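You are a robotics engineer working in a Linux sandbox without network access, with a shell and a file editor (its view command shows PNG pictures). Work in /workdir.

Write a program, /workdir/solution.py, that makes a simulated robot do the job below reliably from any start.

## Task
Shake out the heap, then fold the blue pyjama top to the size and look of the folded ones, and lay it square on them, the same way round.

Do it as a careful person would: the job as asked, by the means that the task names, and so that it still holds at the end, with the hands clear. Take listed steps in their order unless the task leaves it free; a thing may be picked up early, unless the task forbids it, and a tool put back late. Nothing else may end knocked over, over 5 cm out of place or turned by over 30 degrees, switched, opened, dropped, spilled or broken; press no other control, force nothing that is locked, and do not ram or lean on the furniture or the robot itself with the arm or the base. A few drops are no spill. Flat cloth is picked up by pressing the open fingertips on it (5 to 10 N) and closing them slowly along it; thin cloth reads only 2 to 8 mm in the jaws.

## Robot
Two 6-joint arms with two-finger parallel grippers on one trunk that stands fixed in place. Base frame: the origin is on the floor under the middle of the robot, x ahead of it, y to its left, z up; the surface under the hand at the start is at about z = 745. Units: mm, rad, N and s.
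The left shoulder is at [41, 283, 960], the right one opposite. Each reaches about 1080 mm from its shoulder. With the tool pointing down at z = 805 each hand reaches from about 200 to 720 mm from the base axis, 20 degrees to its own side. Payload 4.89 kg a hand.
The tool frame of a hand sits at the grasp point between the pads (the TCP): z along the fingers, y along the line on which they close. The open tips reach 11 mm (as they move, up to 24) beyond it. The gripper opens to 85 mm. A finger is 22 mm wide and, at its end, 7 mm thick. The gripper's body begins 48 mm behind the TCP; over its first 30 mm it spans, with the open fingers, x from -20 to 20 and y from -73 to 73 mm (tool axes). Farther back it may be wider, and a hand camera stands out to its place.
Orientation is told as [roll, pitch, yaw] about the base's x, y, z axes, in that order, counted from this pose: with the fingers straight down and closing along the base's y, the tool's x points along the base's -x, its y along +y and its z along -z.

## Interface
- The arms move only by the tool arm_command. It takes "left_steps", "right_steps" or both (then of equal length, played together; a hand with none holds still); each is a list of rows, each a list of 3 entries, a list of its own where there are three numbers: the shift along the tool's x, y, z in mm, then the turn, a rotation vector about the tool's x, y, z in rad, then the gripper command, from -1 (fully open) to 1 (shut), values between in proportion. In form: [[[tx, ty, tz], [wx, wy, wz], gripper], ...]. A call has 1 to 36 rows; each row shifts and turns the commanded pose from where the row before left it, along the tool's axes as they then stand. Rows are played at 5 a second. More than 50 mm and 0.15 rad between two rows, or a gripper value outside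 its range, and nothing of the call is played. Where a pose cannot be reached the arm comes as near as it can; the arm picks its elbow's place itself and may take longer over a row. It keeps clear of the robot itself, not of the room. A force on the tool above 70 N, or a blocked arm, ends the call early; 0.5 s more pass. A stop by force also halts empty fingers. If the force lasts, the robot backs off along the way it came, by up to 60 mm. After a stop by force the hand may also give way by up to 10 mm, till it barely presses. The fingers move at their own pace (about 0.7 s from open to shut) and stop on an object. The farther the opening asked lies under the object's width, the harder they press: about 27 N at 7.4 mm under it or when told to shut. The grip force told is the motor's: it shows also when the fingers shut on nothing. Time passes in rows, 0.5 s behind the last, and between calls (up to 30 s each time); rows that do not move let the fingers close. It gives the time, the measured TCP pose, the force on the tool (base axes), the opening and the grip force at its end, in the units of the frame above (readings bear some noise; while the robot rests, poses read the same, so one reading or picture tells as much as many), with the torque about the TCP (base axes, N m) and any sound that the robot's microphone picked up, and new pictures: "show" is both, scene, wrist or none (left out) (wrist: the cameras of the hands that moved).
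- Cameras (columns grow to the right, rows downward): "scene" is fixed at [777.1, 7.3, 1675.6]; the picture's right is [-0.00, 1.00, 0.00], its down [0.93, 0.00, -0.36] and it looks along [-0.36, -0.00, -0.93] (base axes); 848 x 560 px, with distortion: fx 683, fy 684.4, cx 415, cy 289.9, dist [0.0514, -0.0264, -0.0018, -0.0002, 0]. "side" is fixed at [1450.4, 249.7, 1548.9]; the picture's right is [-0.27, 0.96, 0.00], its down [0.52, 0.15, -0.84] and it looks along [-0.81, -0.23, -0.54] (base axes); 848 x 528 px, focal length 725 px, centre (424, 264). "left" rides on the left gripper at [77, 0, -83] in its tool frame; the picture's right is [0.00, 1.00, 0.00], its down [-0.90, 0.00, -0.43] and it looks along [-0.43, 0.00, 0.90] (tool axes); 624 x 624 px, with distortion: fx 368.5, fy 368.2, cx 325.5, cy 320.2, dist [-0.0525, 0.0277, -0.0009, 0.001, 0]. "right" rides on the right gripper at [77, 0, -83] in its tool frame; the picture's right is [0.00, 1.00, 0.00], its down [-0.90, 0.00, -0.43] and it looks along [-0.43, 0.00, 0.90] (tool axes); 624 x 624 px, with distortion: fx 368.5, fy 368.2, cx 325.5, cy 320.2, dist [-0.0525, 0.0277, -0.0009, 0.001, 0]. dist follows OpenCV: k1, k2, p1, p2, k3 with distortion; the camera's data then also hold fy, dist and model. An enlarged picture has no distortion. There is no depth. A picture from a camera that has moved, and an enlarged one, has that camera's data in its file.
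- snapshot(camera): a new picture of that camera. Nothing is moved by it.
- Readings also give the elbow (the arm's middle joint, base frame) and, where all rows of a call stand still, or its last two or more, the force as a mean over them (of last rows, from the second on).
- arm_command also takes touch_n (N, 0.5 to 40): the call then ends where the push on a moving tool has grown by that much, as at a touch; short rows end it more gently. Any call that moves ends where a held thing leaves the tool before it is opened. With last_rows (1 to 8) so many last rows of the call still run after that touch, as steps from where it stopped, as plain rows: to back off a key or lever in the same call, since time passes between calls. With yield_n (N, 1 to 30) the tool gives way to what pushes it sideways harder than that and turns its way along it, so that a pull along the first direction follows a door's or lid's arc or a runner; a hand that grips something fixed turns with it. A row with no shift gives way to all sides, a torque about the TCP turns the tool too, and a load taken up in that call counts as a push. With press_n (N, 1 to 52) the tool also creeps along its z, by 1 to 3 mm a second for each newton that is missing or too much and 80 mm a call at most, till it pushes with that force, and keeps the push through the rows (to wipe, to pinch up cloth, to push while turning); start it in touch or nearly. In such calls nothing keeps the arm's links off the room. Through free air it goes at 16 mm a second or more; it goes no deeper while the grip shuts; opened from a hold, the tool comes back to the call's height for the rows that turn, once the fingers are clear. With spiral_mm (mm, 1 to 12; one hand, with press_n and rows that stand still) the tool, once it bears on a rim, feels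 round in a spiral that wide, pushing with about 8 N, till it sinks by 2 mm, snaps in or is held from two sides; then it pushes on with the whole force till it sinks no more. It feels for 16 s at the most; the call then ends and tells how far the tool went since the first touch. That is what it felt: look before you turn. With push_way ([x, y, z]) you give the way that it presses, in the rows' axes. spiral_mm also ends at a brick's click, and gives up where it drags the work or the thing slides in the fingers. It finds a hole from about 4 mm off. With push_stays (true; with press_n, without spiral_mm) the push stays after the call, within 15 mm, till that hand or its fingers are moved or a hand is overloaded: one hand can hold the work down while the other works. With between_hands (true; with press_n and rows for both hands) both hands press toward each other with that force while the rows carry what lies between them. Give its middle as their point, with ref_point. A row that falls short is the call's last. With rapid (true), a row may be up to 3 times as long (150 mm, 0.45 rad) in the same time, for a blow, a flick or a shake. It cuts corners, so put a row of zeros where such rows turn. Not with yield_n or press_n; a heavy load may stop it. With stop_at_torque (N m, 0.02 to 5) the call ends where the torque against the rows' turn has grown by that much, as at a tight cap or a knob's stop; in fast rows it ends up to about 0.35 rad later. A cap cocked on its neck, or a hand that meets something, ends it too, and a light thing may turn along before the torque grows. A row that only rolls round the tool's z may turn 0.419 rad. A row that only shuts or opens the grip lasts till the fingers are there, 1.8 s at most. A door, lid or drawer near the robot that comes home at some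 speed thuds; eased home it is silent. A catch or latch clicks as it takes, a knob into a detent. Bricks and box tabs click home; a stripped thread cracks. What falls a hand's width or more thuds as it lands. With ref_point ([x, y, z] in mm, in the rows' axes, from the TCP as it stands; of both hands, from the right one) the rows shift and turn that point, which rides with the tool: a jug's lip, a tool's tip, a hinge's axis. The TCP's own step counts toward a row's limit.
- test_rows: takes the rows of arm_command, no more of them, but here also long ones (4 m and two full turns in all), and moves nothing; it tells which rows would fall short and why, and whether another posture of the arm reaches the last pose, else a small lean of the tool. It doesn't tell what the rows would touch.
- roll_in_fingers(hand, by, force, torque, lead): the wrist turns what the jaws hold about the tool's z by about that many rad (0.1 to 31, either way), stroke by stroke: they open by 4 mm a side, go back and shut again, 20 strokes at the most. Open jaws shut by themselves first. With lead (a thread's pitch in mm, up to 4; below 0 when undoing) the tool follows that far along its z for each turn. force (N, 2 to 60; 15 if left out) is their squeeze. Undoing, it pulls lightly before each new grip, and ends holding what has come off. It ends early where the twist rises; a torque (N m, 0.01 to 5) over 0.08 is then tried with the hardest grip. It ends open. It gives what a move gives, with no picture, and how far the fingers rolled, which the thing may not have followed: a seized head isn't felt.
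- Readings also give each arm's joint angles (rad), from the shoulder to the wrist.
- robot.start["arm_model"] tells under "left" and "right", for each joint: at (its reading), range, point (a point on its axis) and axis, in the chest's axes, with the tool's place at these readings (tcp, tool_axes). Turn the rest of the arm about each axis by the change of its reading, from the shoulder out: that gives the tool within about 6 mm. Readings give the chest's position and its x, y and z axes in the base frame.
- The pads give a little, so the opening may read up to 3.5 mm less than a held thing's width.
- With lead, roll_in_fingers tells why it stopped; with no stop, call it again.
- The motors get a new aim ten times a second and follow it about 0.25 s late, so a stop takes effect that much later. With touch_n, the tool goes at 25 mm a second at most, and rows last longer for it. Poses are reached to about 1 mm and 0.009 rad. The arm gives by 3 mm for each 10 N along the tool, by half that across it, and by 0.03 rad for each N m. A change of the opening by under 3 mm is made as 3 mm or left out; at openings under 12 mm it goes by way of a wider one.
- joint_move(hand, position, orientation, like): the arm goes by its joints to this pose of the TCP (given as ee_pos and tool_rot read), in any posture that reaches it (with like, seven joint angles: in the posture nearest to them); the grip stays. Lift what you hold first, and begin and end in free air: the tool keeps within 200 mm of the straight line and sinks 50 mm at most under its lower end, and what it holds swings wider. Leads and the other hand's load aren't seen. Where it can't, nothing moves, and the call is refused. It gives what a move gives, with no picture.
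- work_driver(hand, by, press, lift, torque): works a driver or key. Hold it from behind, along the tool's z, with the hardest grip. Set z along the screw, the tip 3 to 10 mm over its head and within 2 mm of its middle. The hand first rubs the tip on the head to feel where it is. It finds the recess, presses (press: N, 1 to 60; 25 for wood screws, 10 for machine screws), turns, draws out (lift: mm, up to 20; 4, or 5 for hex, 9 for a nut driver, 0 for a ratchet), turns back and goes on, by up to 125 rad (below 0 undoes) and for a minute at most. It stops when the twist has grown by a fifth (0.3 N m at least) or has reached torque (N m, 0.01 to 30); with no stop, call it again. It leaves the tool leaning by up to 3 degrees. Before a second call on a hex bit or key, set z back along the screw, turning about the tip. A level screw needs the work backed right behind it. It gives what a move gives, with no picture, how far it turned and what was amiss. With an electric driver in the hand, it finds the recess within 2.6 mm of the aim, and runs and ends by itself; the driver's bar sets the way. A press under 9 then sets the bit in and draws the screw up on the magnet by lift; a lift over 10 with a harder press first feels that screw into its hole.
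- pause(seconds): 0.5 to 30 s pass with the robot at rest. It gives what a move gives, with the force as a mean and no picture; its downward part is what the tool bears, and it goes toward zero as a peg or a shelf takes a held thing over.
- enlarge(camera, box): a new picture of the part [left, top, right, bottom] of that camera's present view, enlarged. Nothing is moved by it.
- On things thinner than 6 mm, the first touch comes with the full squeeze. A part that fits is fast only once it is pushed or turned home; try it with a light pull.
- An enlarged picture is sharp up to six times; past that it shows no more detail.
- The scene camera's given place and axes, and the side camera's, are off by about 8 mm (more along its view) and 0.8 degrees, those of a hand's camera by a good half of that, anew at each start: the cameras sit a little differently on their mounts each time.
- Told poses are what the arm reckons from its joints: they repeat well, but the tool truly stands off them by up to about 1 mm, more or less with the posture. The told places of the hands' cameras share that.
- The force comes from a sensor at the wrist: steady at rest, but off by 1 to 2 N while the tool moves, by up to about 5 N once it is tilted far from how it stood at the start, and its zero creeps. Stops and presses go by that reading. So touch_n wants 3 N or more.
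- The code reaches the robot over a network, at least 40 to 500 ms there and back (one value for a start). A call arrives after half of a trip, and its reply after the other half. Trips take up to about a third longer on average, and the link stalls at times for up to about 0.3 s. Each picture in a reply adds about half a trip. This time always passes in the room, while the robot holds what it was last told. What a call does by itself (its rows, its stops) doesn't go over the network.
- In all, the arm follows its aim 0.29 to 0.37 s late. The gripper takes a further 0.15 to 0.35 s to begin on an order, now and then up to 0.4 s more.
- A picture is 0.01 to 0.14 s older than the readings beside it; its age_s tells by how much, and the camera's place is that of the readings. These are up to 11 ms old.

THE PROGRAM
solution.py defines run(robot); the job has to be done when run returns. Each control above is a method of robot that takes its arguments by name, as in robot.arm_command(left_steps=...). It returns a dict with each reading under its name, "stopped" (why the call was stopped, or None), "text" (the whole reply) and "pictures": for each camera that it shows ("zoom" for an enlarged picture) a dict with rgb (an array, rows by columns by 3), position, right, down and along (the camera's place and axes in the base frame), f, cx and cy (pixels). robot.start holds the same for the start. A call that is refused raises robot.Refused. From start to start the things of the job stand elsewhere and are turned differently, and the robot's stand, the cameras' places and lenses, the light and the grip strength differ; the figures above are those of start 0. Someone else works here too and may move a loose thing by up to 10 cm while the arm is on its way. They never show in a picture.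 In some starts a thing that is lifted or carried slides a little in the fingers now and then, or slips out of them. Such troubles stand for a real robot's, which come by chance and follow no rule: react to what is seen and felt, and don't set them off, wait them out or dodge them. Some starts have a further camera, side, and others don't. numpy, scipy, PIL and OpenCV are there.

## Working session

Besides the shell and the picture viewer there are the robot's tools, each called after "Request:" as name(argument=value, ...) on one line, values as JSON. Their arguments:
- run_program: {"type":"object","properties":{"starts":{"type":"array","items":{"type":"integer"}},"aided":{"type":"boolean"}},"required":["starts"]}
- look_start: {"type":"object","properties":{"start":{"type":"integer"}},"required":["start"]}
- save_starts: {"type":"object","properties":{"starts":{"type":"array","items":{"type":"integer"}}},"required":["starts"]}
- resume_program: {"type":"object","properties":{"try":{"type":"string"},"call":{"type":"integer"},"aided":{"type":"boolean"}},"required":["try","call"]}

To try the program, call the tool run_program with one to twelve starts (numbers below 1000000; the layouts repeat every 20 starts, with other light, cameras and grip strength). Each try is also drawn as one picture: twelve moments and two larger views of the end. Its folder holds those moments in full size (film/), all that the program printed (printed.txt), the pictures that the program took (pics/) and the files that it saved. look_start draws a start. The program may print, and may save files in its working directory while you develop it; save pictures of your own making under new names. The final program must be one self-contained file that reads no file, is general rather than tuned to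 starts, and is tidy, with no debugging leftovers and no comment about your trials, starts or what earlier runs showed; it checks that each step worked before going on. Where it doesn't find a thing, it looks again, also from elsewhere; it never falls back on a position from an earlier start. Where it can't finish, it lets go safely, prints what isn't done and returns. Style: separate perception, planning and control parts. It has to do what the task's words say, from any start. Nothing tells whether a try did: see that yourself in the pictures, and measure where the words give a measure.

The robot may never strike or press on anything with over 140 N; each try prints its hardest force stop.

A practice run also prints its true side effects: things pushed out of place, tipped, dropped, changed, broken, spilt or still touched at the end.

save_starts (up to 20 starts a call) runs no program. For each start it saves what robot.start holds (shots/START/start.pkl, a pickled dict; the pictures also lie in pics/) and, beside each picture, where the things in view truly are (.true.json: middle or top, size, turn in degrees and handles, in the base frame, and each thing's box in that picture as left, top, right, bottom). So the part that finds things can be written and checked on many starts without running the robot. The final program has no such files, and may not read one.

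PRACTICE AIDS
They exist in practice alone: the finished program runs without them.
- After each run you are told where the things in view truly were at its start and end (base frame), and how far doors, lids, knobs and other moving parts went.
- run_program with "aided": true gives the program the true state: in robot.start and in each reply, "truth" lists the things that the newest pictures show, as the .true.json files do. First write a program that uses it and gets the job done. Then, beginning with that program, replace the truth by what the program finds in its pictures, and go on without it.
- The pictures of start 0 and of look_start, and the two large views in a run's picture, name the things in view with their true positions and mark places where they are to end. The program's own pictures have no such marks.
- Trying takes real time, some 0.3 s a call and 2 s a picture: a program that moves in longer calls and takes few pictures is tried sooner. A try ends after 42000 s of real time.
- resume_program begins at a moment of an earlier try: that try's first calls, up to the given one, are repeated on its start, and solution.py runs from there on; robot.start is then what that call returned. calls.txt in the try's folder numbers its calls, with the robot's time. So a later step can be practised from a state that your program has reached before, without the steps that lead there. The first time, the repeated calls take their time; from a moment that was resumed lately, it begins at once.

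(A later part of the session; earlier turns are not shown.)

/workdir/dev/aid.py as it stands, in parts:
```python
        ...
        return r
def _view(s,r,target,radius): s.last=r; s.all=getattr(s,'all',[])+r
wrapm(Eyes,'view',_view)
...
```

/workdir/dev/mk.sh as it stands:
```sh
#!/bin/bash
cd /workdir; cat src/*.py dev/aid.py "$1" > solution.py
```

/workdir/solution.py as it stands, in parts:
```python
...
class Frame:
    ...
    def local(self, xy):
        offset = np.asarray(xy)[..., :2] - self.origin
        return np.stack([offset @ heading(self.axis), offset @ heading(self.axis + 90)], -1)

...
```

```bash
cd /workdir; cat src/70_job.py; cat dev/fake.py
```

```text
# ---------------------------------------------------------------------------
# The job
# ---------------------------------------------------------------------------

MOST_ROUNDS, MOST_STACKINGS, TIME_LIMIT = 18, 3, 750.0
OPEN_ENOUGH = 0.75


def fold_fault(outline, wanted_length):
    """What is wrong with the outline of a top whose bottom has been folded under, or None."""
    reach, slope, unevenness = bottom_edge(outline, 105)
    if abs(reach - wanted_length) > 18:
        return "it is folded %d mm long instead of %d mm" % (reach, wanted_length)
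    if abs(slope) > 0.12 or unevenness > 12:
        return "the fold isn't straight"
    if outline[:, 0].min() < -18:
        return "cloth sticks out above the collar"
    low = outline[outline[:, 0] > reach - 45, 1]
    if min(low.max(), -low.min()) < BODY_WIDTH / 2 - 35:
        return "it is gathered at the fold"
    return None


def stack_fault(stack, pile):
    """What is wrong with the folded top on the pile, or None."""
    front = stack.front()
    if front is None:
        return "its front doesn't lie smooth on top"
    frame, outline = front
    along, across = pile.local(frame.origin)
    if abs(across) > 18 or abs(along + pile.length / 2) > 22 or abs(wrap(frame.axis - pile.axis)) > 9:
        return "it doesn't lie square on the pile"
    if pile.distance(outline).max() > 24:
        return "it sticks out over the pile"
    return None


class Job:
    def __init__(self, robot):
        self.hands = Hands(robot)
        self.eyes = Eyes(self.hands)
        self.place, self.radius = None, 180.0       # where the top is expected, and how far it may spread
        self.spreadings = self.stackings = 0
        self.most_open = 0.0
        self.on_pile = False
        self.last_held, self.repeats, self.missed = [], 0, []
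        self.undone = "the heap isn't shaken out, and the top is neither folded nor laid on the pile"

    def work(self):
        for _ in range(MOST_ROUNDS):
            try:
                self.advance()
            except Setback as trouble:
                print("Looking again, as", trouble)
                self.set_down()
            if self.undone is None or self.stackings == MOST_STACKINGS or self.hands.reading["time_s"] > TIME_LIMIT:
                return

    def advance(self):
        """Look at how things lie, and do the next step that this allows."""
        if self.hands.pile is None:
            self.place = self.eyes.survey()
        if self.on_pile:
            return self.take_off_pile()
        self.eyes.check_pile()
        garment = self.eyes.find_garment(self.place, self.radius)
        if garment is None:
            self.on_pile = True
            raise Setback("the top doesn't lie loose on the table")
        self.place, self.most_open = garment.centre, max(self.most_open, garment.openness)
        shoulders = garment.shoulders() if self.spreadings else None
        if shoulders and self.take_shoulders(shoulders):
            if self.most_open < OPEN_ENOUGH - 0.02 * max(self.spreadings - 3, 0):
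                return self.spread(SHOULDER_DROP + 20, BODY_WIDTH - 30, None)
            self.fold_bottom(shoulders)
            return self.stack()
        shunned = [(place, 35.0 * (1 + self.repeats)) for place in self.last_held] + [(place, 90.0) for place in self.missed]
        for grasps, hem in corner_grasps(garment, self.hands.pile, shunned)[:30]:
            if self.take(grasps):
                return self.spread(HEM_DROP, SHOULDER_SPAN, 320.0) if hem else self.spread(None, BODY_WIDTH - 30, 460.0)
        raise Setback("the arms can't get at the cloth")

    def take(self, grasps, turn=None, onward=None):
        """Pinch the cloth; False if the arms can't get at these grasps."""
        if turn is None:
            turn = wrap(90 - azimuth(grasps["left"].point - grasps["right"].point)) if len(grasps) == 2 else 0.0
        routes = self.hands.reach_for(grasps, turn, onward)
        if routes is None:
            return False
        empty = self.hands.take(grasps, routes)
        if empty:
            self.missed += [grasps[hand].point for hand in empty]
            raise Setback("a pinch came up empty")
        again = all(any(length(grasp.point - place) < 60 for place in self.last_held) for grasp in grasps.values())
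        self.repeats = self.repeats + 1 if again else 0
        return True

    def take_shoulders(self, shoulders):
        pile = self.hands.pile
        for grasps in shoulder_grasps(shoulders.frame, 13.0, SHOULDER_SPAN / 2):
            misses = sum(length(grasp.point - place) < 15 for grasp in grasps.values() for place in self.missed)
            if clear_of(pile, grasps) and misses < 2:
                bar = 90 + wrap(azimuth(grasps["left"].point - grasps["right"].point) - 90)
                if self.take(grasps, 90 + 45 * pile_flank(pile) * shoulders.facing(bar) - bar):
                    return True
        return False

    def take_off_pile(self):
        """Lift the top off the pile again, by its collar if that shows, and lay it out."""
        pile = self.hands.pile
        self.on_pile = False
        front = self.eyes.see_stack().front()
        options = shoulder_grasps(front[0], 32.0, 62.0, pile.top + 12) if front else []
        options += [{hand: Grasp(pile.origin, pile.axis, 90, pile.top + 12)} for hand in HANDS]
        if not any(self.take(grasps) for grasps in options):
            raise Setback("the arms can't get at the cloth on the pile")
        self.undone = "the top is neither folded nor laid on the pile"
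        self.spread(HEM_DROP, BODY_WIDTH - 30, None)

    def spread(self, drop, low_span, widest):
        """Lift what the hands hold, stretch it up to the widest span, shake it and lay it out flat."""
        hands, table, pile = self.hands, self.eyes.table, self.hands.pile
        hold = hands.hold()
        hands.move(lifting_path(hold, hanging_place(table, pile), (drop or 370) + 25))
        hold = hands.pull_taut(widest) if widest and len(hold.yaws) == 2 else hands.hold()
        hands.shake(hold, 1 if drop else 2)
        self.lay_out(hold, drop or np.clip(0.8 * FLAT_AREA / max(hold.span, 1), 320, 410), low_span)
        self.spreadings += 1

    def lay_out(self, hold, drop, low_span):
        paths = spreading_paths(hold, drop, low_span, self.eyes.table, self.hands.pile)
        route = self.hands.first_route(paths, "there is no room to lay the cloth out")
        self.hands.follow(route, shift=42)
        ends = [Hold.of(station, hold.yaws).centre for station in route if station[next(iter(hold.yaws))].point[2] > TABLE_Z + drop - 40]
        self.release((ends[-1] + self.hands.hold().centre) / 2, WIDE_VIEW)

    def release(self, place, radius):
        holding, aims = self.hands.holding(), self.hands.aims()
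        self.place, self.radius = place, radius
        self.last_held, self.missed = [aims[hand].point[:2] for hand in holding], []
        self.hands.let_go(holding)

    def folded_size(self):
        """The length that the top is to get, and how far from its middle the sides are folded."""
        return self.hands.pile.length + 9, self.hands.pile.width / 2 - 1

    def fold_bottom(self, shoulders):
        hands, table, pile = self.hands, self.eyes.table, self.hands.pile
        self.undone = "the top is neither folded nor laid on the pile"
        hold = hands.hold()
        facing = shoulders.facing(hold.bar)
        hold = replace(hold, span=hold.span + 3)
        hands.move(lifting_path(hold, (self.place + hanging_place(table, pile)) / 2, SHOULDER_DROP + 40))
        for path in bottom_fold_paths(hold, facing, self.folded_size()[0], table, pile):
            if hands.plan(path):
                hands.move(path[:1], rest=1)
                hands.move(path[1:], shift=32)
                return self.release(0.55 * hands.hold().centre + 0.45 * Hold.of(path[2]).centre, 210.0)
        raise Setback("there is no room to fold the cloth")

    def stack(self):
        """Check the first fold, then fold the sides under while laying the top on the pile."""
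        hands = self.hands
        self.eyes.check_pile()
        garment = self.eyes.find_garment(self.place, self.radius, TABLE_Z + 14)
        front = garment and garment.front()
        if not front:
            raise Setback("the front doesn't lie smooth on top after the first fold")
        self.place, pile = garment.centre, hands.pile
        folded_length, half_width = self.folded_size()
        frame, outline = front[0], front[0].local(front[1])
        fault = fold_fault(outline, folded_length)
        if fault:
            raise Setback(fault)
        reach, slope, _ = bottom_edge(outline, 105)
        grasps = side_grasps(frame, reach + slope * half_width * pile_flank(pile), half_width, pile)

        def path(hold):
            return stacking_path(replace(hold, span=hold.span + 2), frame, reach, half_width, pile)

        if not (clear_of(pile, grasps) and self.take(grasps, wrap(pile.axis - frame.axis), path)):
            raise Setback("the arms can't get at the folded top's side")
        waypoints = path(hands.hold())
        hands.move(waypoints[:3], rest=2)
        hands.move(waypoints[3:], shift=30)
        self.on_pile, self.stackings = True, self.stackings + 1
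        self.release(pile.origin, WIDE_VIEW)
        fault = stack_fault(self.eyes.see_stack(), pile)
        self.undone = fault and "the folded top lies on the pile, but " + fault
        if fault:
            raise Setback(fault)

    def set_down(self):
        """Leave on the table whatever the hands still hold, and get them clear of it."""
        hands = self.hands
        try:
            holding = hands.holding()
            if any(hands.aims()[hand].point[2] > hands.pile.top + 60 for hand in holding):
                if len(holding) == 1:
                    hands.let_go([OTHER[holding[0]]])
                    hands.travel([[{OTHER[holding[0]]: PARKED[OTHER[holding[0]]]}]])
                self.lay_out(hands.hold(), 410.0, BODY_WIDTH - 30)
        except Setback as trouble:
            print("Letting go here, as", trouble)
        try:
            low = [hand for hand in HANDS if hands.opening[hand] == 0 or hands.aims()[hand].point[2] < HOVER_Z + 40]
            if low:
                hands.let_go(low)
        except Setback as trouble:
            print("The hands aren't clear, as", trouble)


def run(robot):
    job = Job(robot)
    job.work()
    print("Not done: %s." % job.undone if job.undone else "The top lies folded on the pile.")
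"kinematic stand-in for the robot that draws flat textures: catches program and planning errors"
import sys,os,pickle,json,time,glob,cv2,numpy as np
sys.path.insert(0,'/workdir/dev'); from data import *
S=load_src(); globals().update({k:S[k] for k in 'TopView Frame Box heading azimuth pieces at_height length wrap Posture Rotation FINGERS_DOWN HANDS find_print find_shoulders grown'.split()})
def cut(pic,c,z,frame_of,r=330):
    v=TopView(pic,c,r,z); m=min(pieces(S['opened'](v.cloth(),3),6000),key=lambda p:length(v.middle(p)-c)); f=frame_of(v,m)
    g=f.point(np.arange(-450,450.)[:,None],np.arange(-450,450.)); rgb=v.redraw(np.asarray(pic['rgb'],'f4')); w=np.median(rgb[v.seen&~grown(m,20)&grown(m,40)],0)
    return np.dstack([v.sample(rgb[...,i]/w[i]*200,g) for i in range(3)]+[v.sample(m,g)]).astype('f4')
def textures():
    if os.path.exists('/tmp/tex.pkl'): return pickle.load(open('/tmp/tex.pkl','rb'))
    T={}; L=lambda n:pickle.load(open('/workdir/runs/009_start%s.pkl'%n,'rb'))
    d=L('10/a_sleeves'); t=blue(d['truth']); oc=np.array(t['own_corners'])[:,:2]; c=np.array(t['centre'][:2])
    T['sleeves']=cut(d['zoom']['right'],c,751,lambda v,m:Frame(oc[:2].mean(0),azimuth(oc[0]-oc[1])-90))
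    d=L('2/b_hem'); T['flat']=cut(d['zoom']['right'],np.array(blue(d['truth'])['centre'][:2]),751,lambda v,m:find_shoulders(v,m).frame)
    x=T['flat'][:,::-1].copy(); y=grown(x[...,0]>x[...,2]-5,3)&~grown(x[...,3]<.5,8); x[y,:3]=np.median(x[x[...,3]>.9],0)[:3]; T['back']=x
    d=L('10/d_half'); T['half']=cut(d['zoom']['right'],np.array(blue(d['truth'])['centre'][:2]),759,find_print)
    d=L('10/h_end'); T['packet']=cut(d['zoom']['right'],np.array(blue(d['truth'])['centre'][:2]),800,find_print)
    s=pickle.load(open('/workdir/runs/003_start10/s1.pkl','rb')); s['truth']=json.load(open('/workdir/shots/10/pics/000_scene.true.json'))['things']; x=max([t for t in s['truth'] if 'yaw' in t],key=lambda t:t['centre'][2]); c=np.array(x['centre'][:2])
    T['pile']=cut(s['pictures']['right'],c,786,lambda v,m:Frame(c,x['yaw']-90),170); c=np.array(blue(s['truth'])['centre'][:2])
    T['heap']=cut(s['pictures']['right'],c,770,lambda v,m:Frame(c,0.),150)
    pickle.dump(T,open('/tmp/tex.pkl','wb')); return T
TEX=textures()
class Fake:
    class Refused(Exception): pass
    def __init__(s,k):
        s.start=pickle.load(open(f'/workdir/shots/{k%20}/start.pkl','rb')); tr=json.load(open(f'/workdir/shots/{k%20}/pics/000_scene.true.json'))['things']
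        x=max([t for t in tr if 'yaw' in t],key=lambda t:t['centre'][2]); s.pile=Box(np.array(x['centre'][:2]),x['yaw']-90,229,189,786.)
        s.cloth=('heap',Frame(np.array(blue(tr)['centre'][:2]),0.),770); s.st=dict(s.start); s.n=0; s.track=[]; s.good=1 if k//20%2==0 else -1; s.cpu=0; s.k=k
    def arm_command(s,left_steps=None,right_steps=None,rapid=False,**k):
        s.st=dict(s.st); s.n+=1; was=s.st['left_grip_width']; P={}; s.st['stopped']=None
        if left_steps and right_steps: assert len(left_steps)==len(right_steps)
        for h,rows in(('left',left_steps),('right',right_steps)):
            if not rows: continue
            assert 1<=len(rows)<=36; json.dumps(rows)
            p=np.array(s.st[h+'_ee_pos']); R=Rotation.from_euler('xyz',s.st[h+'_tool_rot']).as_matrix()@FINGERS_DOWN; P[h]=[]
            if k.get('touch_n')==3 and left_steps and right_steps:
                span=length(np.array(s.sp)); rows=rows[:max(1,int(((380 if s.cloth[0]=='heap' else 285)-span)/10))]
            for t,w,gr in rows:
                f=3 if rapid else 1
                assert np.linalg.norm(t)<=50*f and np.linalg.norm(w)<=.15*f and -1<=gr<=1,(t,w,gr)
                p=p+R@t; R=R@Rotation.from_rotvec(w).as_matrix(); P[h].append(p+22*R[:,2])
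                if Posture(h,p,R).stretch>814: print('   !! reach',h,p.round())
                if s.pile.distance(P[h][-1])<0 and P[h][-1][2]<786:
                    if 'touch_n' in k: break
                    print('   !! pile hit',h,p.round())
            if 'press_n' in k: p[2]=772 if s.pile.distance(p)>0 else 815
            s.st[h+'_ee_pos']=p.round(1).tolist(); s.st[h+'_tool_rot']=Rotation.from_matrix(R@FINGERS_DOWN).as_euler('xyz').tolist()
            s.st[h+'_grip_width']=max(3.,(1-gr)*42.5); s.st[h+'_finger_force']=30; s.st[h+'_ft_force']=[0,0,7. if 'press_n' in k else 0]
        s.sp=np.array(s.st['left_ee_pos'])-s.st['right_ee_pos']
        if len(P)==2 and was<4: s.track+=list(zip(P['left'],P['right']))
        if was<4 and s.st['left_grip_width']>20 and len(s.track)>12:
            L,R=s.track[-1]; c=((L+R)/2)[:2]; bar=azimuth(L-R); kind=s.cloth[0]
            def side(z): m=[((a+b)/2)[:2] for a,b in s.track if a[2]>z][-1]; return 1 if (m-c)@heading(bar+90)>0 else -1
            back=bar+90*side(745+(150 if kind!='half' else 170))
            if kind in('heap','packet'): s.cloth=('sleeves',Frame(c+290*heading(back),back+180),751)
            elif kind=='sleeves': s.cloth=('flat' if (abs(wrap(bar-(back+180)-90))<90)==(s.good>0) else 'back',Frame(c+348*heading(back),back+180),751)
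            elif kind in('flat','back'):
                if (abs(wrap(bar-back-90))<90)!=(s.good>0): print('   !! face down',)
                s.cloth=('half',Frame(c-44*heading(back),back),759)
            else: s.cloth=('packet',Frame(c-148*heading(back+90)+84*heading(back),back+90),800)
            s.track=[]; print('   ',s.cloth[0],s.cloth[1].origin.round(),round(wrap(s.cloth[1].axis)),'bar',round(bar),end=';')
        s.st['time_s']=round(s.st['time_s']+.2*len(left_steps or right_steps)+.75,1)
        return s.st
    def render(s,h,box=None):
        t0=time.process_time()
        p=np.array(s.st[h+'_ee_pos']); R=Rotation.from_euler('xyz',s.st[h+'_tool_rot']).as_matrix()@FINGERS_DOWN
        c=dict(position=(p+R@[77,0,-83]).tolist(),right=R[:,1].tolist(),down=(R@[-.903,0,-.43]).tolist(),along=(R@[-.43,0,.903]).tolist(),f=368.,cx=325.,cy=320.)
        if box: z=624/(box[2]-box[0]); assert min(box)>=0 and max(box)<=624 and all(type(b) is int for b in box); c.update(f=368*z,cx=(325-box[0])*z,cy=(320-box[1])*z)
        v,u=np.indices((624,624)); d=np.array(c['along'])+((u-c['cx'])/c['f'])[...,None]*c['right']+((v-c['cy'])/c['f'])[...,None]*c['down']
        hit=lambda z:(np.array(c['position'])+d*((z-c['position'][2])/np.minimum(d[...,2:],-1e-3)))[...,:2]
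        q=hit(745); im=np.where((Box(np.array([1000.,-130]),45.,800,1150).distance(q)<0)[...,None],200.,np.array([120.,100,80]))
        for name,f,z in sorted([s.cloth,('pile',s.pile,786)],key=lambda x:x[2]):
            l=(f.local(hit(z))+450).astype('f4'); t=cv2.remap(TEX[name],l[...,1],l[...,0],cv2.INTER_LINEAR); im=im*(1-t[...,3:])+t[...,:3]*t[...,3:]
        s.cpu+=time.process_time()-t0
        return dict(c,rgb=im.clip(0,255).astype('u1'))
    def snapshot(s,camera): return dict(s.st,pictures={camera:s.render(camera)})
    def enlarge(s,camera,box): return {'pictures':{'zoom':s.render(camera,box)}}
if __name__=='__main__':
    cv2.setNumThreads(1)
    for k in map(int,sys.argv[2:]):
        os.makedirs(f'/tmp/f_start{k}',exist_ok=True); os.chdir(f'/tmp/f_start{k}'); os.system('rm -f log.txt *.pkl'); t=time.process_time()
        g={'__name__':'__main__'}; exec(compile(open(sys.argv[1]).read(),sys.argv[1],'exec'),g)
        r=Fake(k); g['run'](r); print('== end',k,r.st['time_s'],r.n,'cpu',round(time.process_time()-t-r.cpu,1),flush=True)
```

```bash
cd /workdir; sed -n 100,196p src/30_motion.py; sed -i 's/def _view(s,r,target,radius)/def _view(s,r,*a)/' dev/aid.py; bash dev/mk.sh dev/none.py; time python3 dev/fake.py /workdir/solution.py 0 16 10
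```

```text
    """Fix both tools' leans: as near as can be to those wished for and those before."""
    options = {}
    for hand, aim in aims.items():
        if aim.rigid:
            leans = aim.lean[None]
        elif aim.level_tips:
            leans = np.arange(-40, 41, 4.0)[:, None] * heading(aim.yaw)
        else:
            leans = aim.lean + LEANS
            leans = leans[length(leans) <= 75]
        rotation = tool_rotation(aim.yaw, leans)
        posture = Posture(hand, aim.point - TIP * rotation[..., 2], rotation)
        cost = length(leans - aim.lean) ** 2
        if before is not None:
            cost = cost + 0.25 * length(leans - before[hand].lean) ** 2
        usable = np.flatnonzero(posture.workable(pile) | aim.rigid)
        if not len(usable):
            return None
        options[hand] = leans, posture, cost, usable[np.argsort(cost[usable])]
    (_, left, left_cost, lefts), (_, right, right_cost, rights) = options["left"], options["right"]
    i, j = lefts[0], rights[0]
    if arm_gap(left, right, i, j) < ARM_GAP + 12 and len(lefts) * len(rights) > 1:
        few = [index[:120:max(1, min(len(index), 120) // 24)] for index in (lefts, rights)]
        i, j = (grid.ravel() for grid in np.meshgrid(*few))
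        clear = arm_gap(left, right, i, j) >= ARM_GAP + 12
        if not clear.any():
            return None
        best = np.argmin(np.where(clear, left_cost[i] + right_cost[j], np.inf))
        i, j = i[best], j[best]
    return {hand: replace(aims[hand], lean=options[hand][0][k], rigid=True) for hand, k in zip(HANDS, (i, j))}


def blend(first, second, share):
    return {hand: Aim(first[hand].point + share * (second[hand].point - first[hand].point),
                      first[hand].yaw + share * (second[hand].yaw - first[hand].yaw),
                      first[hand].lean + share * (second[hand].lean - first[hand].lean)) for hand in HANDS}


def connect(first, second, pile, depth=3):
    """The stations that lead from one pair of fixed aims to the next without a clash."""
    stations = [blend(first, second, share) for share in np.linspace(0, 1, 9)[1:-1]]
    postures = {hand: Posture(hand, *map(np.array, zip(*(pose_of(s[hand]) for s in stations)))) for hand in HANDS}
    moving = [hand for hand in HANDS if first[hand] is not second[hand]]
    if any(np.abs(np.diff(postures[hand].roll)).max() > 180 for hand in moving):
        return None
    if (all(postures[hand].workable(pile, slack=9).all() for hand in moving)
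            and arm_gap(*postures.values()).min() >= ARM_GAP):
        return [second]
    if depth == 0:
        return None
    halfway = blend(first, second, 0.5)
    middle = choose_leans({hand: halfway[hand] if hand in moving else first[hand] for hand in HANDS}, None, pile)
    if middle is None:
        return None
    middle.update({hand: first[hand] for hand in HANDS if hand not in moving})
    head = connect(first, middle, pile, depth - 1)
    tail = head and connect(middle, second, pile, depth - 1)
    return tail and head + tail


def plan_route(start, waypoints, pile):
    """Stations from the start through the waypoints, or None. A hand without an aim stays."""
    route = [start]
    for waypoint in waypoints:
        here = route[-1]
        there = choose_leans({**here, **waypoint}, here, pile)
        if there is None:
            return None
        for hand in HANDS:
            if hand in waypoint:
                roll = [Posture(hand, *pose_of(aim[hand])).roll for aim in (here, there)]
                turn = roll[0] - roll[1]
                there[hand].yaw = here[hand].yaw + turn + wrap(there[hand].yaw - here[hand].yaw - turn)
            else:
                there[hand] = here[hand]
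        leg = connect(here, there, pile)
        if leg is None:
            return None
        route += leg
    return route


def sample_route(route, shift=ROW_SHIFT):
    """Tool poses along the route, one pair for each row."""
    fine = [route[0]] + [blend(a, b, share) for a, b in zip(route, route[1:]) for share in np.linspace(0, 1, 7)[1:]]
    effort = np.zeros(len(fine) - 1)
    for hand in HANDS:
        tcp, rotation = map(np.array, zip(*(pose_of(station[hand]) for station in fine)))
        turn = Rotation.from_matrix(rotation[:-1].transpose(0, 2, 1) @ rotation[1:]).magnitude()
        effort = np.maximum.reduce([effort, length(np.diff(tcp, axis=0)) / shift, turn / ROW_TURN])
    effort = np.r_[0, np.cumsum(effort + 1e-6)]
    poses = []
    for index in np.interp(np.linspace(0, effort[-1], int(effort[-1]) + 2)[1:], effort, np.arange(len(fine))):
        whole = min(int(index), len(fine) - 2)
        poses.append({hand: pose_of(aim) for hand, aim in blend(fine[whole], fine[whole + 1], index - whole).items()})
    return poses

    sleeves [749.  36.] -5 bar 85;    flat [ 716. -190.] 15 bar 105;    half [ 669. -311.] 45 bar 135;Looking again, as it is folded 232 mm long instead of 209 mm
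    packet [ 924. -265.] 135 bar 135;Looking again, as the fold isn't straight
    sleeves [ 745. -235.] 45 bar 135;    flat [ 710. -279.] 35 bar 125;    half [ 729. -251.] 45 bar 135;Looking again, as it is folded 232 mm long instead of 212 mm
    packet [884.  35.] 135 bar 135;Looking again, as the fold isn't straight
    sleeves [ 745. -235.] 45 bar 135;    flat [ 686. -274.] 45 bar 135;    half [689.  49.] 45 bar 135;Looking again, as it is folded 232 mm long instead of 212 mm
    packet [884.  35.] 135 bar 135;Looking again, as the fold isn't straight
    sleeves [ 765. -255.] 45 bar 135;    flat [ 686. -294.] 45 bar 135;    half [689.  49.] 45 bar 135;Looking again, as it is folded 232 mm long instead of 208 mm
    packet [884.  35.] 135 bar 135;Looking again, as the fold isn't straight
    sleeves [ 745. -235.] 45 bar 135;    flat [ 726. -294.] 45 bar 135;Not done: the top is neither folded nor laid on the pile.
== end 0 554.3 228 cpu 26.1
    sleeves [757. 323.] -45 bar 45;    flat [726. 334.] -45 bar 45;    half [706.  32.] 40 bar 130;Looking again, as it is folded 232 mm long instead of 212 mm
    packet [900.   1.] 130 bar 130;Looking again, as the fold isn't straight
    sleeves [776. 284.] -45 bar 45;   !! reach right [886. -22. 895.]
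    flat [726. 334.] -45 bar 45;    half [706.  32.] 40 bar 130;Looking again, as it is folded 232 mm long instead of 208 mm
    packet [899.   1.] 130 bar 130;Looking again, as the fold isn't straight
    sleeves [776. 284.] -45 bar 45;   !! reach right [886. -22. 895.]
    flat [726. 334.] -45 bar 45;    half [706.  32.] 40 bar 130;Looking again, as it is folded 232 mm long instead of 209 mm
    packet [900.   1.] 130 bar 130;Looking again, as the fold isn't straight
    sleeves [776. 284.] -45 bar 45;   !! reach right [886. -22. 895.]
    flat [726. 334.] -45 bar 45;    half [706.  32.] 40 bar 130;Looking again, as it is folded 232 mm long instead of 210 mm
    packet [900.   1.] 130 bar 130;Looking again, as the fold isn't straight
    sleeves [776. 284.] -45 bar 45;   !! reach right [886. -22. 895.]
    flat [726. 334.] -45 bar 45;Not done: the top is neither folded nor laid on the pile.
== end 16 601.3 244 cpu 29.6
    sleeves [728.  67.] -15 bar 75;    flat [656. 170.] -15 bar 75;    half [ 749. -111.] 45 bar 135;Looking again, as it is folded 232 mm long instead of 209 mm
    packet [ 944. -165.] 135 bar 135;Looking again, as the fold isn't straight
    sleeves [ 765. -255.] 45 bar 135;    flat [ 726. -294.] 45 bar 135;    half [ 769. -151.] 45 bar 135;Looking again, as it is folded 232 mm long instead of 211 mm
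    packet [ 924. -245.] 135 bar 135;Looking again, as the fold isn't straight
    sleeves [ 745. -235.] 45 bar 135;    flat [ 710. -279.] 35 bar 125;    half [ 729. -211.] 45 bar 135;Looking again, as it is folded 232 mm long instead of 211 mm
    packet [ 924. -125.] 135 bar 135;Looking again, as the fold isn't straight
    sleeves [ 745. -235.] 45 bar 135;    flat [ 726. -314.] 45 bar 135;   !! reach left [877.  27. 895.]
    half [629. -51.] 45 bar 135;    packet [ 374. -149.] 47 bar 47;Looking again, as it sticks out over the pile
    sleeves [ 787. -273.] 45 bar 135;    flat [ 690. -199.] 35 bar 125;    half [ 669. -311.] 45 bar 135;Looking again, as it is folded 232 mm long instead of 212 mm
Not done: the top is neither folded nor laid on the pile.
== end 10 592.6 235 cpu 30.9
real	2m47.538s
user	2m43.392s
sys	0m4.165s
```

```bash
cd /workdir; head -70 /tmp/f_start10/log.txt | cut -c1-260
```

```text
   t 2.8 0 10 l:[554, 110, 1335] F[0, 0, 0] w38.0 f30 r:[554, -110, 1335] F[0, 0, 0] w38.0 f30 
   t 4.5 0 5 l:[721, 111, 1318] F[0, 0, 0] w38.0 f30 r:[721, -111, 1318] F[0, 0, 0] w38.0 f30 
   t 7.0 2 9 l:[395, 64, 1145] F[0, 0, 0] w38.0 f30 r:[395, -149, 1144] F[0, 0, 0] w38.0 f30 
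   t 8.9 2 6 l:[621, 59, 1134] F[0, 0, 0] w38.0 f30 r:[621, -145, 1132] F[0, 0, 0] w38.0 f30 
01_survey table ([977, -111], np.float64(45.0), 792, 1086, 745) pile ([449, -63], np.float64(46.3), 200, 170, 786) heap [676, -290]
   t 10.5 4 4 l:[515, 56, 1151] F[0, 0, 0] w38.0 f30 r:[515, -151, 1150] F[0, 0, 0] w38.0 f30 
02_pile ([448, -64], np.float64(46.8), 204, 170, 786)
   t 12.7 5 7 l:[708, -113, 1134] F[0, 0, 0] w38.0 f30 r:[708, -321, 1127] F[0, 0, 0] w38.0 f30 
03_look open 0.19 shoulders None print None
TAKE {'left': ([682, -190], 73, -17, [0, 0]), 'right': ([643, -381], -120, -15, [0, 0])}
   t 15.0 6 8 l:[682, -190, 827] F[0, 0, 0] w38.0 f30 r:[643, -382, 827] F[0, 0, 0] w38.0 f30 
   t 17.9 6 11 touch_n l:[682, -190, 777] F[0, 0, 0] w38.0 f30 r:[643, -382, 777] F[0, 0, 0] w38.0 f30 
   t 19.2 6 3 press_n l:[682, -190, 772] F[0, 0, 7.0] w38.0 f30 r:[643, -382, 772] F[0, 0, 7.0] w38.0 f30 
   t 21.6 6 8 press_n l:[682, -190, 772] F[0, 0, 7.0] w3.0 f30 r:[643, -382, 772] F[0, 0, 7.0] w3.0 f30 
STEP spread [None, 278.0, 460.0]
   route [{'l': ([709, -133, 875], -17, [0, 0]), 'r': ([671, -324, 875], -15, [0, 0])}, {'l': ([819, 96, 1140], -17, [6, -6]), 'r': ([781, -96, 1140], -15, [6, 0])}]
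   t 24.6 6 11 l:[817, 98, 1162] F[0, 0, 0] w3.0 f30 r:[778, -96, 1162] F[0, 0, 0] w3.0 f30 
   t 30.8 6 27 touch_n l:[834, 183, 1162] F[0, 0, 0] w3.0 f30 r:[763, -182, 1162] F[0, 0, 0] w3.0 f30 
   t 33.1 6 8 rapid l:[828, 178, 1161] F[0, 0, 0] w3.0 f30 r:[760, -175, 1162] F[0, 0, 0] w3.0 f30 
   route [{'l': ([668, 268, 1115], -21, [6, 0]), 'r': ([576, -77, 1115], -19, [0, 0])}, {'l': ([741, 249, 1055], -21, [0, 0]), 'r': ([648, -97, 1055], -19, [0, 0])}, {'l': ([1055, 165, 771], -21, [30, 0]), 'r': ([962, -181, 771], -19, [6, 0])}, {'l': ([1055, 1
   t 37.5 6 18 l:[1044, 165, 788] F[0, 0, 0] w3.0 f30 r:[960, -181, 791] F[0, 0, 0] w3.0 f30 
   t 38.5 6 1 l:[1044, 165, 788] F[0, 0, 0] w30.000000000000004 f30 r:[960, -181, 791] F[0, 0, 0] w30.000000000000004 f30 
   t 40.0 6 4 l:[1022, 165, 886] F[0, 0, 0] w30.000000000000004 f30 r:[955, -181, 895] F[0, 0, 0] w30.000000000000004 f30 
   t 43.5 6 14 l:[514, 56, 1151] F[0, 0, 0] w30.000000000000004 f30 r:[514, -152, 1150] F[0, 0, 0] w30.000000000000004 f30 
pile ([448, -65], np.float64(46.7), 206, 170, 786)
   t 45.6 8 7 l:[713, 136, 1318] F[0, 0, 0] w30.000000000000004 f30 r:[713, -86, 1319] F[0, 0, 0] w30.000000000000004 f30 
04_look open 0.66 shoulders None print ([1131, -14], 176)
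TAKE {'left': ([780, 180], 123, 33, [0, 0]), 'right': ([708, -76], -152, -62, [0, 0])}
   t 48.8 9 12 l:[780, 180, 827] F[0, 0, 0] w38.0 f30 r:[708, -76, 827] F[0, 0, 0] w38.0 f30 
   t 51.8 9 11 touch_n l:[780, 180, 777] F[0, 0, 0] w38.0 f30 r:[708, -76, 777] F[0, 0, 0] w38.0 f30 
   t 53.1 9 3 press_n l:[780, 180, 772] F[0, 0, 7.0] w38.0 f30 r:[708, -76, 772] F[0, 0, 7.0] w38.0 f30 
   t 55.5 9 8 press_n l:[780, 180, 772] F[0, 0, 7.0] w3.0 f30 r:[708, -76, 772] F[0, 0, 7.0] w3.0 f30 
STEP spread [385.0, 230.0, 320.0]
   route [{'l': ([791, 169, 875], 33, [0, 0]), 'r': ([719, -86, 875], -62, [0, 0])}, {'l': ([836, 128, 1155], 33, [12, 0]), 'r': ([764, -128, 1155], -62, [0, 0])}]
   t 58.0 9 9 l:[831, 128, 1176] F[0, 0, 0] w3.0 f30 r:[764, -128, 1177] F[0, 0, 0] w3.0 f30 
   t 60.0 9 6 touch_n l:[834, 137, 1176] F[0, 0, 0] w3.0 f30 r:[762, -137, 1177] F[0, 0, 0] w3.0 f30 
   t 61.5 9 4 rapid l:[828, 132, 1175] F[0, 0, 0] w3.0 f30 r:[759, -132, 1176] F[0, 0, 0] w3.0 f30 
   route [{'l': ([597, 326, 1160], 33, [6, 0]), 'r': ([527, 65, 1160], -61, [0, 0])}, {'l': ([669, 306, 1100], 33, [0, 0]), 'r': ([600, 46, 1100], -61, [0, 0])}, {'l': ([1027, 211, 771], 33, [18, -6]), 'r': ([957, -50, 771], -61, [12, 12])}, {'l': ([1027, 211,
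   t 66.7 9 22 l:[1020, 213, 790] F[0, 0, 0] w3.0 f30 r:[952, -54, 790] F[0, 0, 0] w3.0 f30 
   t 67.7 9 1 l:[1020, 213, 790] F[0, 0, 0] w30.000000000000004 f30 r:[952, -54, 790] F[0, 0, 0] w30.000000000000004 f30 
   t 69.2 9 4 l:[1006, 217, 891] F[0, 0, 0] w30.000000000000004 f30 r:[943, -64, 892] F[0, 0, 0] w30.000000000000004 f30 
   t 72.8 9 14 l:[514, 55, 1151] F[0, 0, 0] w30.000000000000004 f30 r:[514, -152, 1150] F[0, 0, 0] w30.000000000000004 f30 
pile ([449, -63], np.float64(46.1), 200, 172, 786)
   t 75.0 10 7 l:[675, 205, 1318] F[0, 0, 0] w30.000000000000004 f30 r:[674, -18, 1319] F[0, 0, 0] w30.000000000000004 f30 
05_look open 0.85 shoulders ([657, 171], -15, np.True_, np.float64(4.3)) print ([628, 169], -12)
TAKE {'left': ([699, 278], -30, -120, [0, 0]), 'right': ([639, 56], 0, 90, [0, 0])}
   t 79.3 12 18 l:[699, 278, 827] F[0, 0, 0] w38.0 f30 r:[639, 56, 827] F[0, 0, 0] w38.0 f30 
   t 82.2 12 11 touch_n l:[699, 278, 777] F[0, 0, 0] w38.0 f30 r:[639, 56, 777] F[0, 0, 0] w38.0 f30 
   t 83.5 12 3 press_n l:[699, 278, 772] F[0, 0, 7.0] w38.0 f30 r:[639, 56, 772] F[0, 0, 7.0] w38.0 f30 
   t 85.8 12 8 press_n l:[699, 278, 772] F[0, 0, 7.0] w3.0 f30 r:[639, 56, 772] F[0, 0, 7.0] w3.0 f30 
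STEP fold_bottom []
   route [{'l': ([729, 259, 875], -120, [0, 0]), 'r': ([668, 34, 875], 90, [0, 0])}, {'l': ([846, 174, 1140], -120, [6, -6]), 'r': ([785, -51, 1140], 90, [6, 6])}]
   t 88.3 12 9 l:[843, 176, 1162] F[0, 0, 0] w3.0 f30 r:[783, -53, 1162] F[0, 0, 0] w3.0 f30 
   route [{'l': ([686, -9, 1125], -60, [0, 0]), 'r': ([851, -174, 1125], 150, [6, 6])}]
   t 90.8 12 9 l:[686, -9, 1147] F[0, 0, 0] w3.0 f30 r:[848, -176, 1147] F[0, 0, 0] w3.0 f30 
   route [{'l': ([728, 33, 1085], -60, [0, 0]), 'r': ([893, -132, 1085], 150, [12, 6])}, {'l': ([831, 136, 944], -60, [0, 0]), 'r': ([996, -29, 944], 150, [30, 12])}, {'l': ([781, 86, 888], -60, [0, 0]), 'r': ([946, -79, 888], 150, [12, 6])}, {'l': ([740, 44, 
   t 95.1 12 18 l:[698, 2, 786] F[0, 0, 0] w3.0 f30 r:[862, -162, 786] F[0, 0, 0] w3.0 f30 
   t 96.0 12 1 l:[698, 2, 786] F[0, 0, 0] w30.000000000000004 f30 r:[862, -162, 786] F[0, 0, 0] w30.000000000000004 f30 
   t 97.5 12 4 l:[698, 2, 890] F[0, 0, 0] w30.000000000000004 f30 r:[862, -162, 890] F[0, 0, 0] w30.000000000000004 f30 
STEP stack []
   t 102.2 12 20 l:[515, 56, 1151] F[0, 0, 0] w30.000000000000004 f30 r:[515, -151, 1150] F[0, 0, 0] w30.000000000000004 f30 
pile ([449, -63], np.float64(46.2), 201, 172, 786)
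   t 104.4 13 7 l:[786, 93, 1203] F[0, 0, 0] w30.000000000000004 f30 r:[786, -122, 1203] F[0, 0, 0] w30.000000000000004 f30 
06_half open 0.47 shoulders ([778, -88], 46, np.True_, np.float64(3.5)) print ([749, -111], 45)
PRINT Looking again, as it is folded 232 mm long instead of 209 mm
STEP set_down []
   t 106.6 15 7 l:[515, 56, 1151] F[0, 0, 0] w30.000000000000004 f30 r:[515, -151, 1150] F[0, 0, 0] w30.000000000000004 f30 
pile ([448, -64], np.float64(47.0), 205, 170, 786)
   t 108.8 16 7 l:[782, 92, 1203] F[0, 0, 0] w30.000000000000004 f30 r:[782, -123, 1203] F[0, 0, 0] w30.000000000000004 f30 
07_look open 0.48 shoulders ([776, -87], 46, np.True_, np.float64(3.2)) print ([751, -111], 45)
```

```bash
cd /workdir; python3 - <<'E'
import re
s=open('dev/fake.py').read()
s=s.replace("l=(f.local(hit(z))+450).astype('f4')","l=(f.local(hit(z))/(1.065 if name=='pile' else 1)+450).astype('f4')")
open('dev/fake.py','w').write(s)
E
(python3 dev/fake.py /workdir/solution.py $(seq 0 19) > /tmp/fa.txt 2>&1 &) ; time timeout 560 python3 dev/fake.py /workdir/solution.py $(seq 20 39) > /tmp/fb.txt 2>&1; cat /tmp/fa.txt /tmp/fb.txt | cut -c1-330
```

```text
    sleeves [749.  36.] -5 bar 85;    flat [ 716. -210.] 15 bar 105;    half [ 649. -331.] 45 bar 135;    packet [444. -49.] 42 bar 42;The top lies folded on the pile.
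== end 0 125.8 50 cpu 9.4
    sleeves [754. 255.] -25 bar 65;    flat [726. 314.] -45 bar 45;   !! reach right [877. -27. 895.]
    half [689.  49.] 45 bar 135;    packet [ 500. -116.] 36 bar 36;The top lies folded on the pile.
== end 1 131.6 50 cpu 8.2
    sleeves [770.  36.] -5 bar 85;    flat [ 716. -210.] 15 bar 105;    half [ 755. -276.] 55 bar 145;    packet [491. -74.] 55 bar 55;The top lies folded on the pile.
== end 2 124.3 50 cpu 6.2
    sleeves [755. 325.] -45 bar 45;    flat [738. 342.] -45 bar 45;    half [759.  25.] 20 bar 110;    packet [ 548. -112.] 60 bar 60;The top lies folded on the pile.
== end 3 129.7 50 cpu 7.9
    sleeves [748. 167.] -15 bar 75;    flat [716. 190.] -15 bar 75;    half [689.   9.] 45 bar 135;    packet [ 475. -159.] 44 bar 44;Looking again, as it sticks out over the pile
    sleeves [766. 200.] -25 bar 65;    flat [713. 244.] -25 bar 65;    half [709.   9.] 45 bar 135;    packet [ 474. -161.] 44 bar 44;The top lies folded on the pile.
== end 4 244.1 94 cpu 11.3
    sleeves [757. 322.] -45 bar 45;    flat [726. 334.] -45 bar 45;    half [689.  49.] 45 bar 135;    packet [ 532. -125.] 47 bar 47;Looking again, as it sticks out over the pile
    sleeves [787. 273.] -45 bar 45;    flat [726. 334.] -45 bar 45;    half [689.  49.] 45 bar 135;    packet [ 532. -128.] 48 bar 48;The top lies folded on the pile.
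== end 5 255.0 98 cpu 11.1
    sleeves [ 777. -245.] 15 bar 105;    flat [ 726. -314.] 45 bar 135;   !! reach left [877.  27. 895.]
    half [724.  15.] 35 bar 125;    packet [480. -66.] 37 bar 37;The top lies folded on the pile.
== end 6 128.1 50 cpu 5.9
    sleeves [ 757. -225.] 15 bar 105;    flat [ 726. -314.] 45 bar 135;   !! reach left [877.  28. 895.]
    half [ 798. -238.] 60 bar 150;    packet [521. -60.] 60 bar 60;The top lies folded on the pile.
== end 7 126.7 50 cpu 5.8
    sleeves [ 769. -247.] 15 bar 105;    flat [722. 304.] -35 bar 55;    half [740.   1.] 25 bar 115;    packet [ 511. -108.] 54 bar 54;Looking again, as it sticks out over the pile
    sleeves [ 807. -273.] 45 bar 135;    flat [722. 304.] -35 bar 55;    half [740.   1.] 25 bar 115;    packet [ 510. -110.] 54 bar 54;The top lies folded on the pile.
== end 8 254.0 94 cpu 12.1
    sleeves [730. -44.] -5 bar 85;    flat [716. 210.] -15 bar 75;    half [ 709. -271.] 45 bar 135;    packet [438. -65.] 46 bar 46;The top lies folded on the pile.
== end 9 128.3 50 cpu 6.2
    sleeves [708.  67.] -15 bar 75;   !! reach right [ 942. -188.  895.]
    flat [716. 210.] -15 bar 75;    half [689. -11.] 45 bar 135;    packet [ 372. -141.] 46 bar 46;Looking again, as it sticks out over the pile
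    sleeves [ 747. -273.] 45 bar 135;    flat [ 710. -279.] 35 bar 125;    half [ 689. -291.] 45 bar 135;    packet [ 371. -143.] 46 bar 46;The top lies folded on the pile.
== end 10 245.0 94 cpu 9.8
    sleeves [ 768. -227.] 15 bar 105;    flat [ 722. -290.] 25 bar 115;    half [ 821. -240.] 65 bar 155;    packet [ 524. -115.] 66 bar 66;The top lies folded on the pile.
== end 11 127.0 50 cpu 5.8
    sleeves [761. 319.] -45 bar 45;    flat [726. 334.] -45 bar 45;    half [759.   5.] 20 bar 110;    packet [ 533. -104.] 53 bar 53;The top lies folded on the pile.
== end 12 130.6 50 cpu 6.7
    sleeves [729. 167.] -15 bar 75;    flat [716. 190.] -15 bar 75;    half [689.   9.] 45 bar 135;    packet [ 479. -194.] 52 bar 52;Looking again, as it sticks out over the pile
    sleeves [766. 200.] -25 bar 65;    flat [714. 244.] -25 bar 65;    half [729. -91.] 45 bar 135;    packet [ 478. -196.] 52 bar 52;The top lies folded on the pile.
== end 13 244.8 94 cpu 11.0
    sleeves [770.  16.] -5 bar 85;    flat [ 696. -210.] 15 bar 105;    half [ 669. -331.] 45 bar 135;    packet [472. -61.] 54 bar 54;Looking again, as it sticks out over the pile
    sleeves [ 778. -266.] 35 bar 125;    flat [ 710. -259.] 35 bar 125;    half [ 669. -331.] 45 bar 135;    packet [473. -60.] 54 bar 54;Looking again, as it sticks out over the pile
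    sleeves [ 787. -233.] 45 bar 135;    flat [ 710. -259.] 35 bar 125;    half [ 669. -331.] 45 bar 135;    packet [472. -60.] 54 bar 54;Looking again, as it sticks out over the pile
Not done: the folded top lies on the pile, but it sticks out over the pile.
== end 14 353.8 138 cpu 15.5
    sleeves [ 777. -245.] 15 bar 105;    flat [726. 314.] -45 bar 45;   !! reach right [877. -27. 895.]
    half [689.  49.] 45 bar 135;    packet [ 506. -105.] 47 bar 47;The top lies folded on the pile.
== end 15 135.5 52 cpu 6.3
    sleeves [757. 323.] -45 bar 45;    flat [726. 334.] -45 bar 45;    half [724.  15.] 35 bar 125;    packet [ 529. -121.] 37 bar 37;Looking again, as it sticks out over the pile
    sleeves [807. 273.] -45 bar 45;    flat [726. 334.] -45 bar 45;    half [686.  52.] 40 bar 130;    packet [ 528. -123.] 38 bar 38;The top lies folded on the pile.
== end 16 255.4 98 cpu 11.2
    sleeves [ 768. -247.] 15 bar 105;    flat [ 726. -314.] 45 bar 135;    half [742. -22.] 30 bar 120;    packet [466. -30.] 25 bar 25;Looking again, as it sticks out over the pile
    sleeves [ 778. -266.] 35 bar 125;    flat [ 726. -314.] 45 bar 135;    half [742. -22.] 30 bar 120;    packet [465. -30.] 26 bar 26;The top lies folded on the pile.
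== end 17 241.6 94 cpu 14.0
    sleeves [757. 322.] -45 bar 45;    flat [726. 334.] -45 bar 45;    half [689.  49.] 45 bar 135;    packet [ 543. -120.] 54 bar 54;Looking again, as it sticks out over the pile
    sleeves [787. 273.] -45 bar 45;    flat [726. 334.] -45 bar 45;    half [689.  49.] 45 bar 135;    packet [ 543. -120.] 54 bar 54;Looking again, as it sticks out over the pile
    sleeves [787. 273.] -45 bar 45;    flat [726. 334.] -45 bar 45;    half [689.  49.] 45 bar 135;    packet [ 543. -122.] 55 bar 55;The top lies folded on the pile.
== end 18 376.8 144 cpu 17.9
    sleeves [728. 207.] -15 bar 75;    flat [696. 210.] -15 bar 75;    half [689.  29.] 45 bar 135;    packet [ 474. -184.] 69 bar 69;The top lies folded on the pile.
== end 19 132.2 50 cpu 8.5
    sleeves [749.  36.] -5 bar 85;    back [ 716. -210.] 15 bar 105;    half [941.   5.] 160 bar 70;    packet [445. -49.] 42 bar 42;The top lies folded on the pile.
== end 20 128.3 50 cpu 6.8
    sleeves [754. 255.] -25 bar 65;    back [726. 314.] -45 bar 45;   !! reach right [877. -27. 895.]
    half [885. 104.] 125 bar 35;    packet [ 500. -116.] 36 bar 36;The top lies folded on the pile.
== end 21 129.1 50 cpu 6.4
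    sleeves [770.  36.] -5 bar 85;    back [ 716. -210.] 15 bar 105;    half [921. -75.] 160 bar 70;    packet [491. -74.] 55 bar 55;The top lies folded on the pile.
== end 22 127.6 50 cpu 7.6
    sleeves [755. 325.] -45 bar 45;    back [738. 342.] -45 bar 45;    half [981. -55.] 160 bar 70;    packet [ 548. -112.] 60 bar 60;The top lies folded on the pile.
== end 23 129.4 50 cpu 6.8
    sleeves [748. 167.] -15 bar 75;    back [716. 190.] -15 bar 75;    half [851. 129.] 135 bar 45;    packet [ 475. -159.] 44 bar 44;Looking again, as it sticks out over the pile
    sleeves [766. 200.] -25 bar 65;    back [713. 244.] -25 bar 65;    half [851. 149.] 135 bar 45;    packet [ 475. -160.] 44 bar 44;Looking again, as it sticks out over the pile
    sleeves [766. 200.] -25 bar 65;    back [713. 244.] -25 bar 65;    half [851. 109.] 135 bar 45;    packet [ 476. -159.] 44 bar 44;Looking again, as it sticks out over the pile
Not done: the folded top lies on the pile, but it sticks out over the pile.
== end 24 356.9 138 cpu 15.2
    sleeves [757. 322.] -45 bar 45;    back [726. 334.] -45 bar 45;    half [851. 169.] 135 bar 45;    packet [ 532. -127.] 47 bar 47;The top lies folded on the pile.
== end 25 128.8 50 cpu 6.1
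    sleeves [ 777. -245.] 15 bar 105;    back [ 726. -314.] 45 bar 135;   !! reach left [877.  27. 895.]
    half [981. -15.] 160 bar 70;    packet [480. -66.] 37 bar 37;The top lies folded on the pile.
== end 26 132.6 50 cpu 6.3
    sleeves [ 757. -225.] 15 bar 105;    back [ 726. -314.] 45 bar 135;   !! reach left [877.  28. 895.]
    half [921. -95.] 160 bar 70;    packet [520. -60.] 59 bar 59;The top lies folded on the pile.
== end 27 130.9 50 cpu 6.7
    sleeves [ 769. -247.] 15 bar 105;    back [722. 304.] -35 bar 55;    half [876. 175.] 145 bar 55;    packet [ 509. -111.] 54 bar 54;The top lies folded on the pile.
== end 28 134.8 50 cpu 6.0
    sleeves [730. -44.] -5 bar 85;    back [716. 210.] -15 bar 75;    half [851. 169.] 135 bar 45;    packet [438. -65.] 46 bar 46;The top lies folded on the pile.
== end 29 126.5 50 cpu 6.0
    sleeves [708.  67.] -15 bar 75;   !! reach right [ 942. -188.  895.]
    back [716. 210.] -15 bar 75;    half [831. 169.] 135 bar 45;    packet [ 372. -141.] 46 bar 46;Looking again, as it sticks out over the pile
    sleeves [ 767. -293.] 45 bar 135;    back [ 710. -259.] 35 bar 125;    half [831.  49.] 135 bar 45;    packet [ 371. -143.] 46 bar 46;The top lies folded on the pile.
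== end 30 246.6 94 cpu 10.4
    sleeves [ 768. -227.] 15 bar 105;    back [ 722. -290.] 25 bar 115;    half [941. -55.] 160 bar 70;    packet [ 524. -115.] 66 bar 66;The top lies folded on the pile.
== end 31 130.4 50 cpu 6.0
    sleeves [761. 319.] -45 bar 45;    back [726. 334.] -45 bar 45;    half [981. -75.] 160 bar 70;    packet [ 534. -102.] 53 bar 53;Looking again, as it sticks out over the pile
    sleeves [ 807. -293.] 45 bar 135;    back [ 742. -358.] 45 bar 135;    half [981. -75.] 160 bar 70;    packet [ 533. -104.] 53 bar 53;The top lies folded on the pile.
== end 32 248.1 94 cpu 10.1
    sleeves [729. 167.] -15 bar 75;    back [716. 190.] -15 bar 75;    half [851. 109.] 135 bar 45;    packet [ 479. -194.] 52 bar 52;Looking again, as it sticks out over the pile
    sleeves [746. 180.] -25 bar 65;    back [693. 204.] -25 bar 65;    half [831. 109.] 135 bar 45;    packet [ 478. -196.] 52 bar 52;The top lies folded on the pile.
== end 33 241.8 94 cpu 11.5
    sleeves [770.  16.] -5 bar 85;    back [ 696. -210.] 15 bar 105;    half [921. -15.] 160 bar 70;    packet [472. -61.] 54 bar 54;The top lies folded on the pile.
== end 34 128.1 50 cpu 6.0
    sleeves [ 777. -245.] 15 bar 105;    back [726. 314.] -45 bar 45;   !! reach right [877. -27. 895.]
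    half [851. 169.] 135 bar 45;    packet [ 507. -105.] 47 bar 47;The top lies folded on the pile.
== end 35 130.1 50 cpu 6.0
    sleeves [757. 323.] -45 bar 45;    back [726. 334.] -45 bar 45;    half [839. 120.] 115 bar 25;    packet [ 529. -121.] 37 bar 37;Looking again, as it sticks out over the pile
    sleeves [807. 273.] -45 bar 45;    back [726. 334.] -45 bar 45;    half [851. 169.] 135 bar 45;    packet [ 528. -122.] 38 bar 38;Looking again, as it sticks out over the pile
    sleeves [807. 273.] -45 bar 45;    back [726. 334.] -45 bar 45;    half [839. 120.] 115 bar 25;    packet [ 528. -123.] 38 bar 38;The top lies folded on the pile.
== end 36 357.6 138 cpu 13.9
    sleeves [ 768. -247.] 15 bar 105;    back [ 726. -314.] 45 bar 135;    half [961. -55.] 160 bar 70;Looking again, as the arms can't get at the folded top's side
    packet [912. 168.] -110 bar 70;Looking again, as the fold isn't straight
    sleeves [ 765. -255.] 45 bar 135;    back [ 726. -314.] 45 bar 135;   !! reach left [877.  27. 895.]
    half [961. -75.] 160 bar 70;Looking again, as the arms can't get at the folded top's side
    packet [892. 108.] -110 bar 70;Looking again, as the fold isn't straight
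    sleeves [ 765. -255.] 45 bar 135;    back [ 726. -314.] 45 bar 135;   !! reach left [878.  26. 895.]
    half [981. -15.] 160 bar 70;Looking again, as the arms can't get at the folded top's side
    packet [892. 108.] -110 bar 70;Looking again, as the fold isn't straight
    sleeves [ 765. -255.] 45 bar 135;    back [ 726. -314.] 45 bar 135;   !! reach left [878.  26. 895.]
    half [961. -75.] 160 bar 70;Looking again, as the arms can't get at the folded top's side
    packet [912. 168.] -110 bar 70;Looking again, as the fold isn't straight
    sleeves [ 765. -255.] 45 bar 135;    back [ 726. -314.] 45 bar 135;   !! reach left [877.  27. 895.]
Not done: the top is neither folded nor laid on the pile.
== end 37 585.6 228 cpu 35.3
    sleeves [757. 322.] -45 bar 45;    back [726. 334.] -45 bar 45;    half [876. 175.] 145 bar 55;    packet [ 544. -121.] 55 bar 55;Looking again, as it sticks out over the pile
    sleeves [807. 273.] -45 bar 45;    back [726. 334.] -45 bar 45;    half [876. 175.] 145 bar 55;    packet [ 542. -121.] 54 bar 54;The top lies folded on the pile.
== end 38 244.8 94 cpu 13.6
    sleeves [728. 207.] -15 bar 75;    back [696. 210.] -15 bar 75;    half [831. 149.] 135 bar 45;    packet [ 474. -184.] 69 bar 69;The top lies folded on the pile.
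== end 39 130.2 50 cpu 7.7
real	6m4.132s
user	5m49.899s
sys	0m10.715s
```

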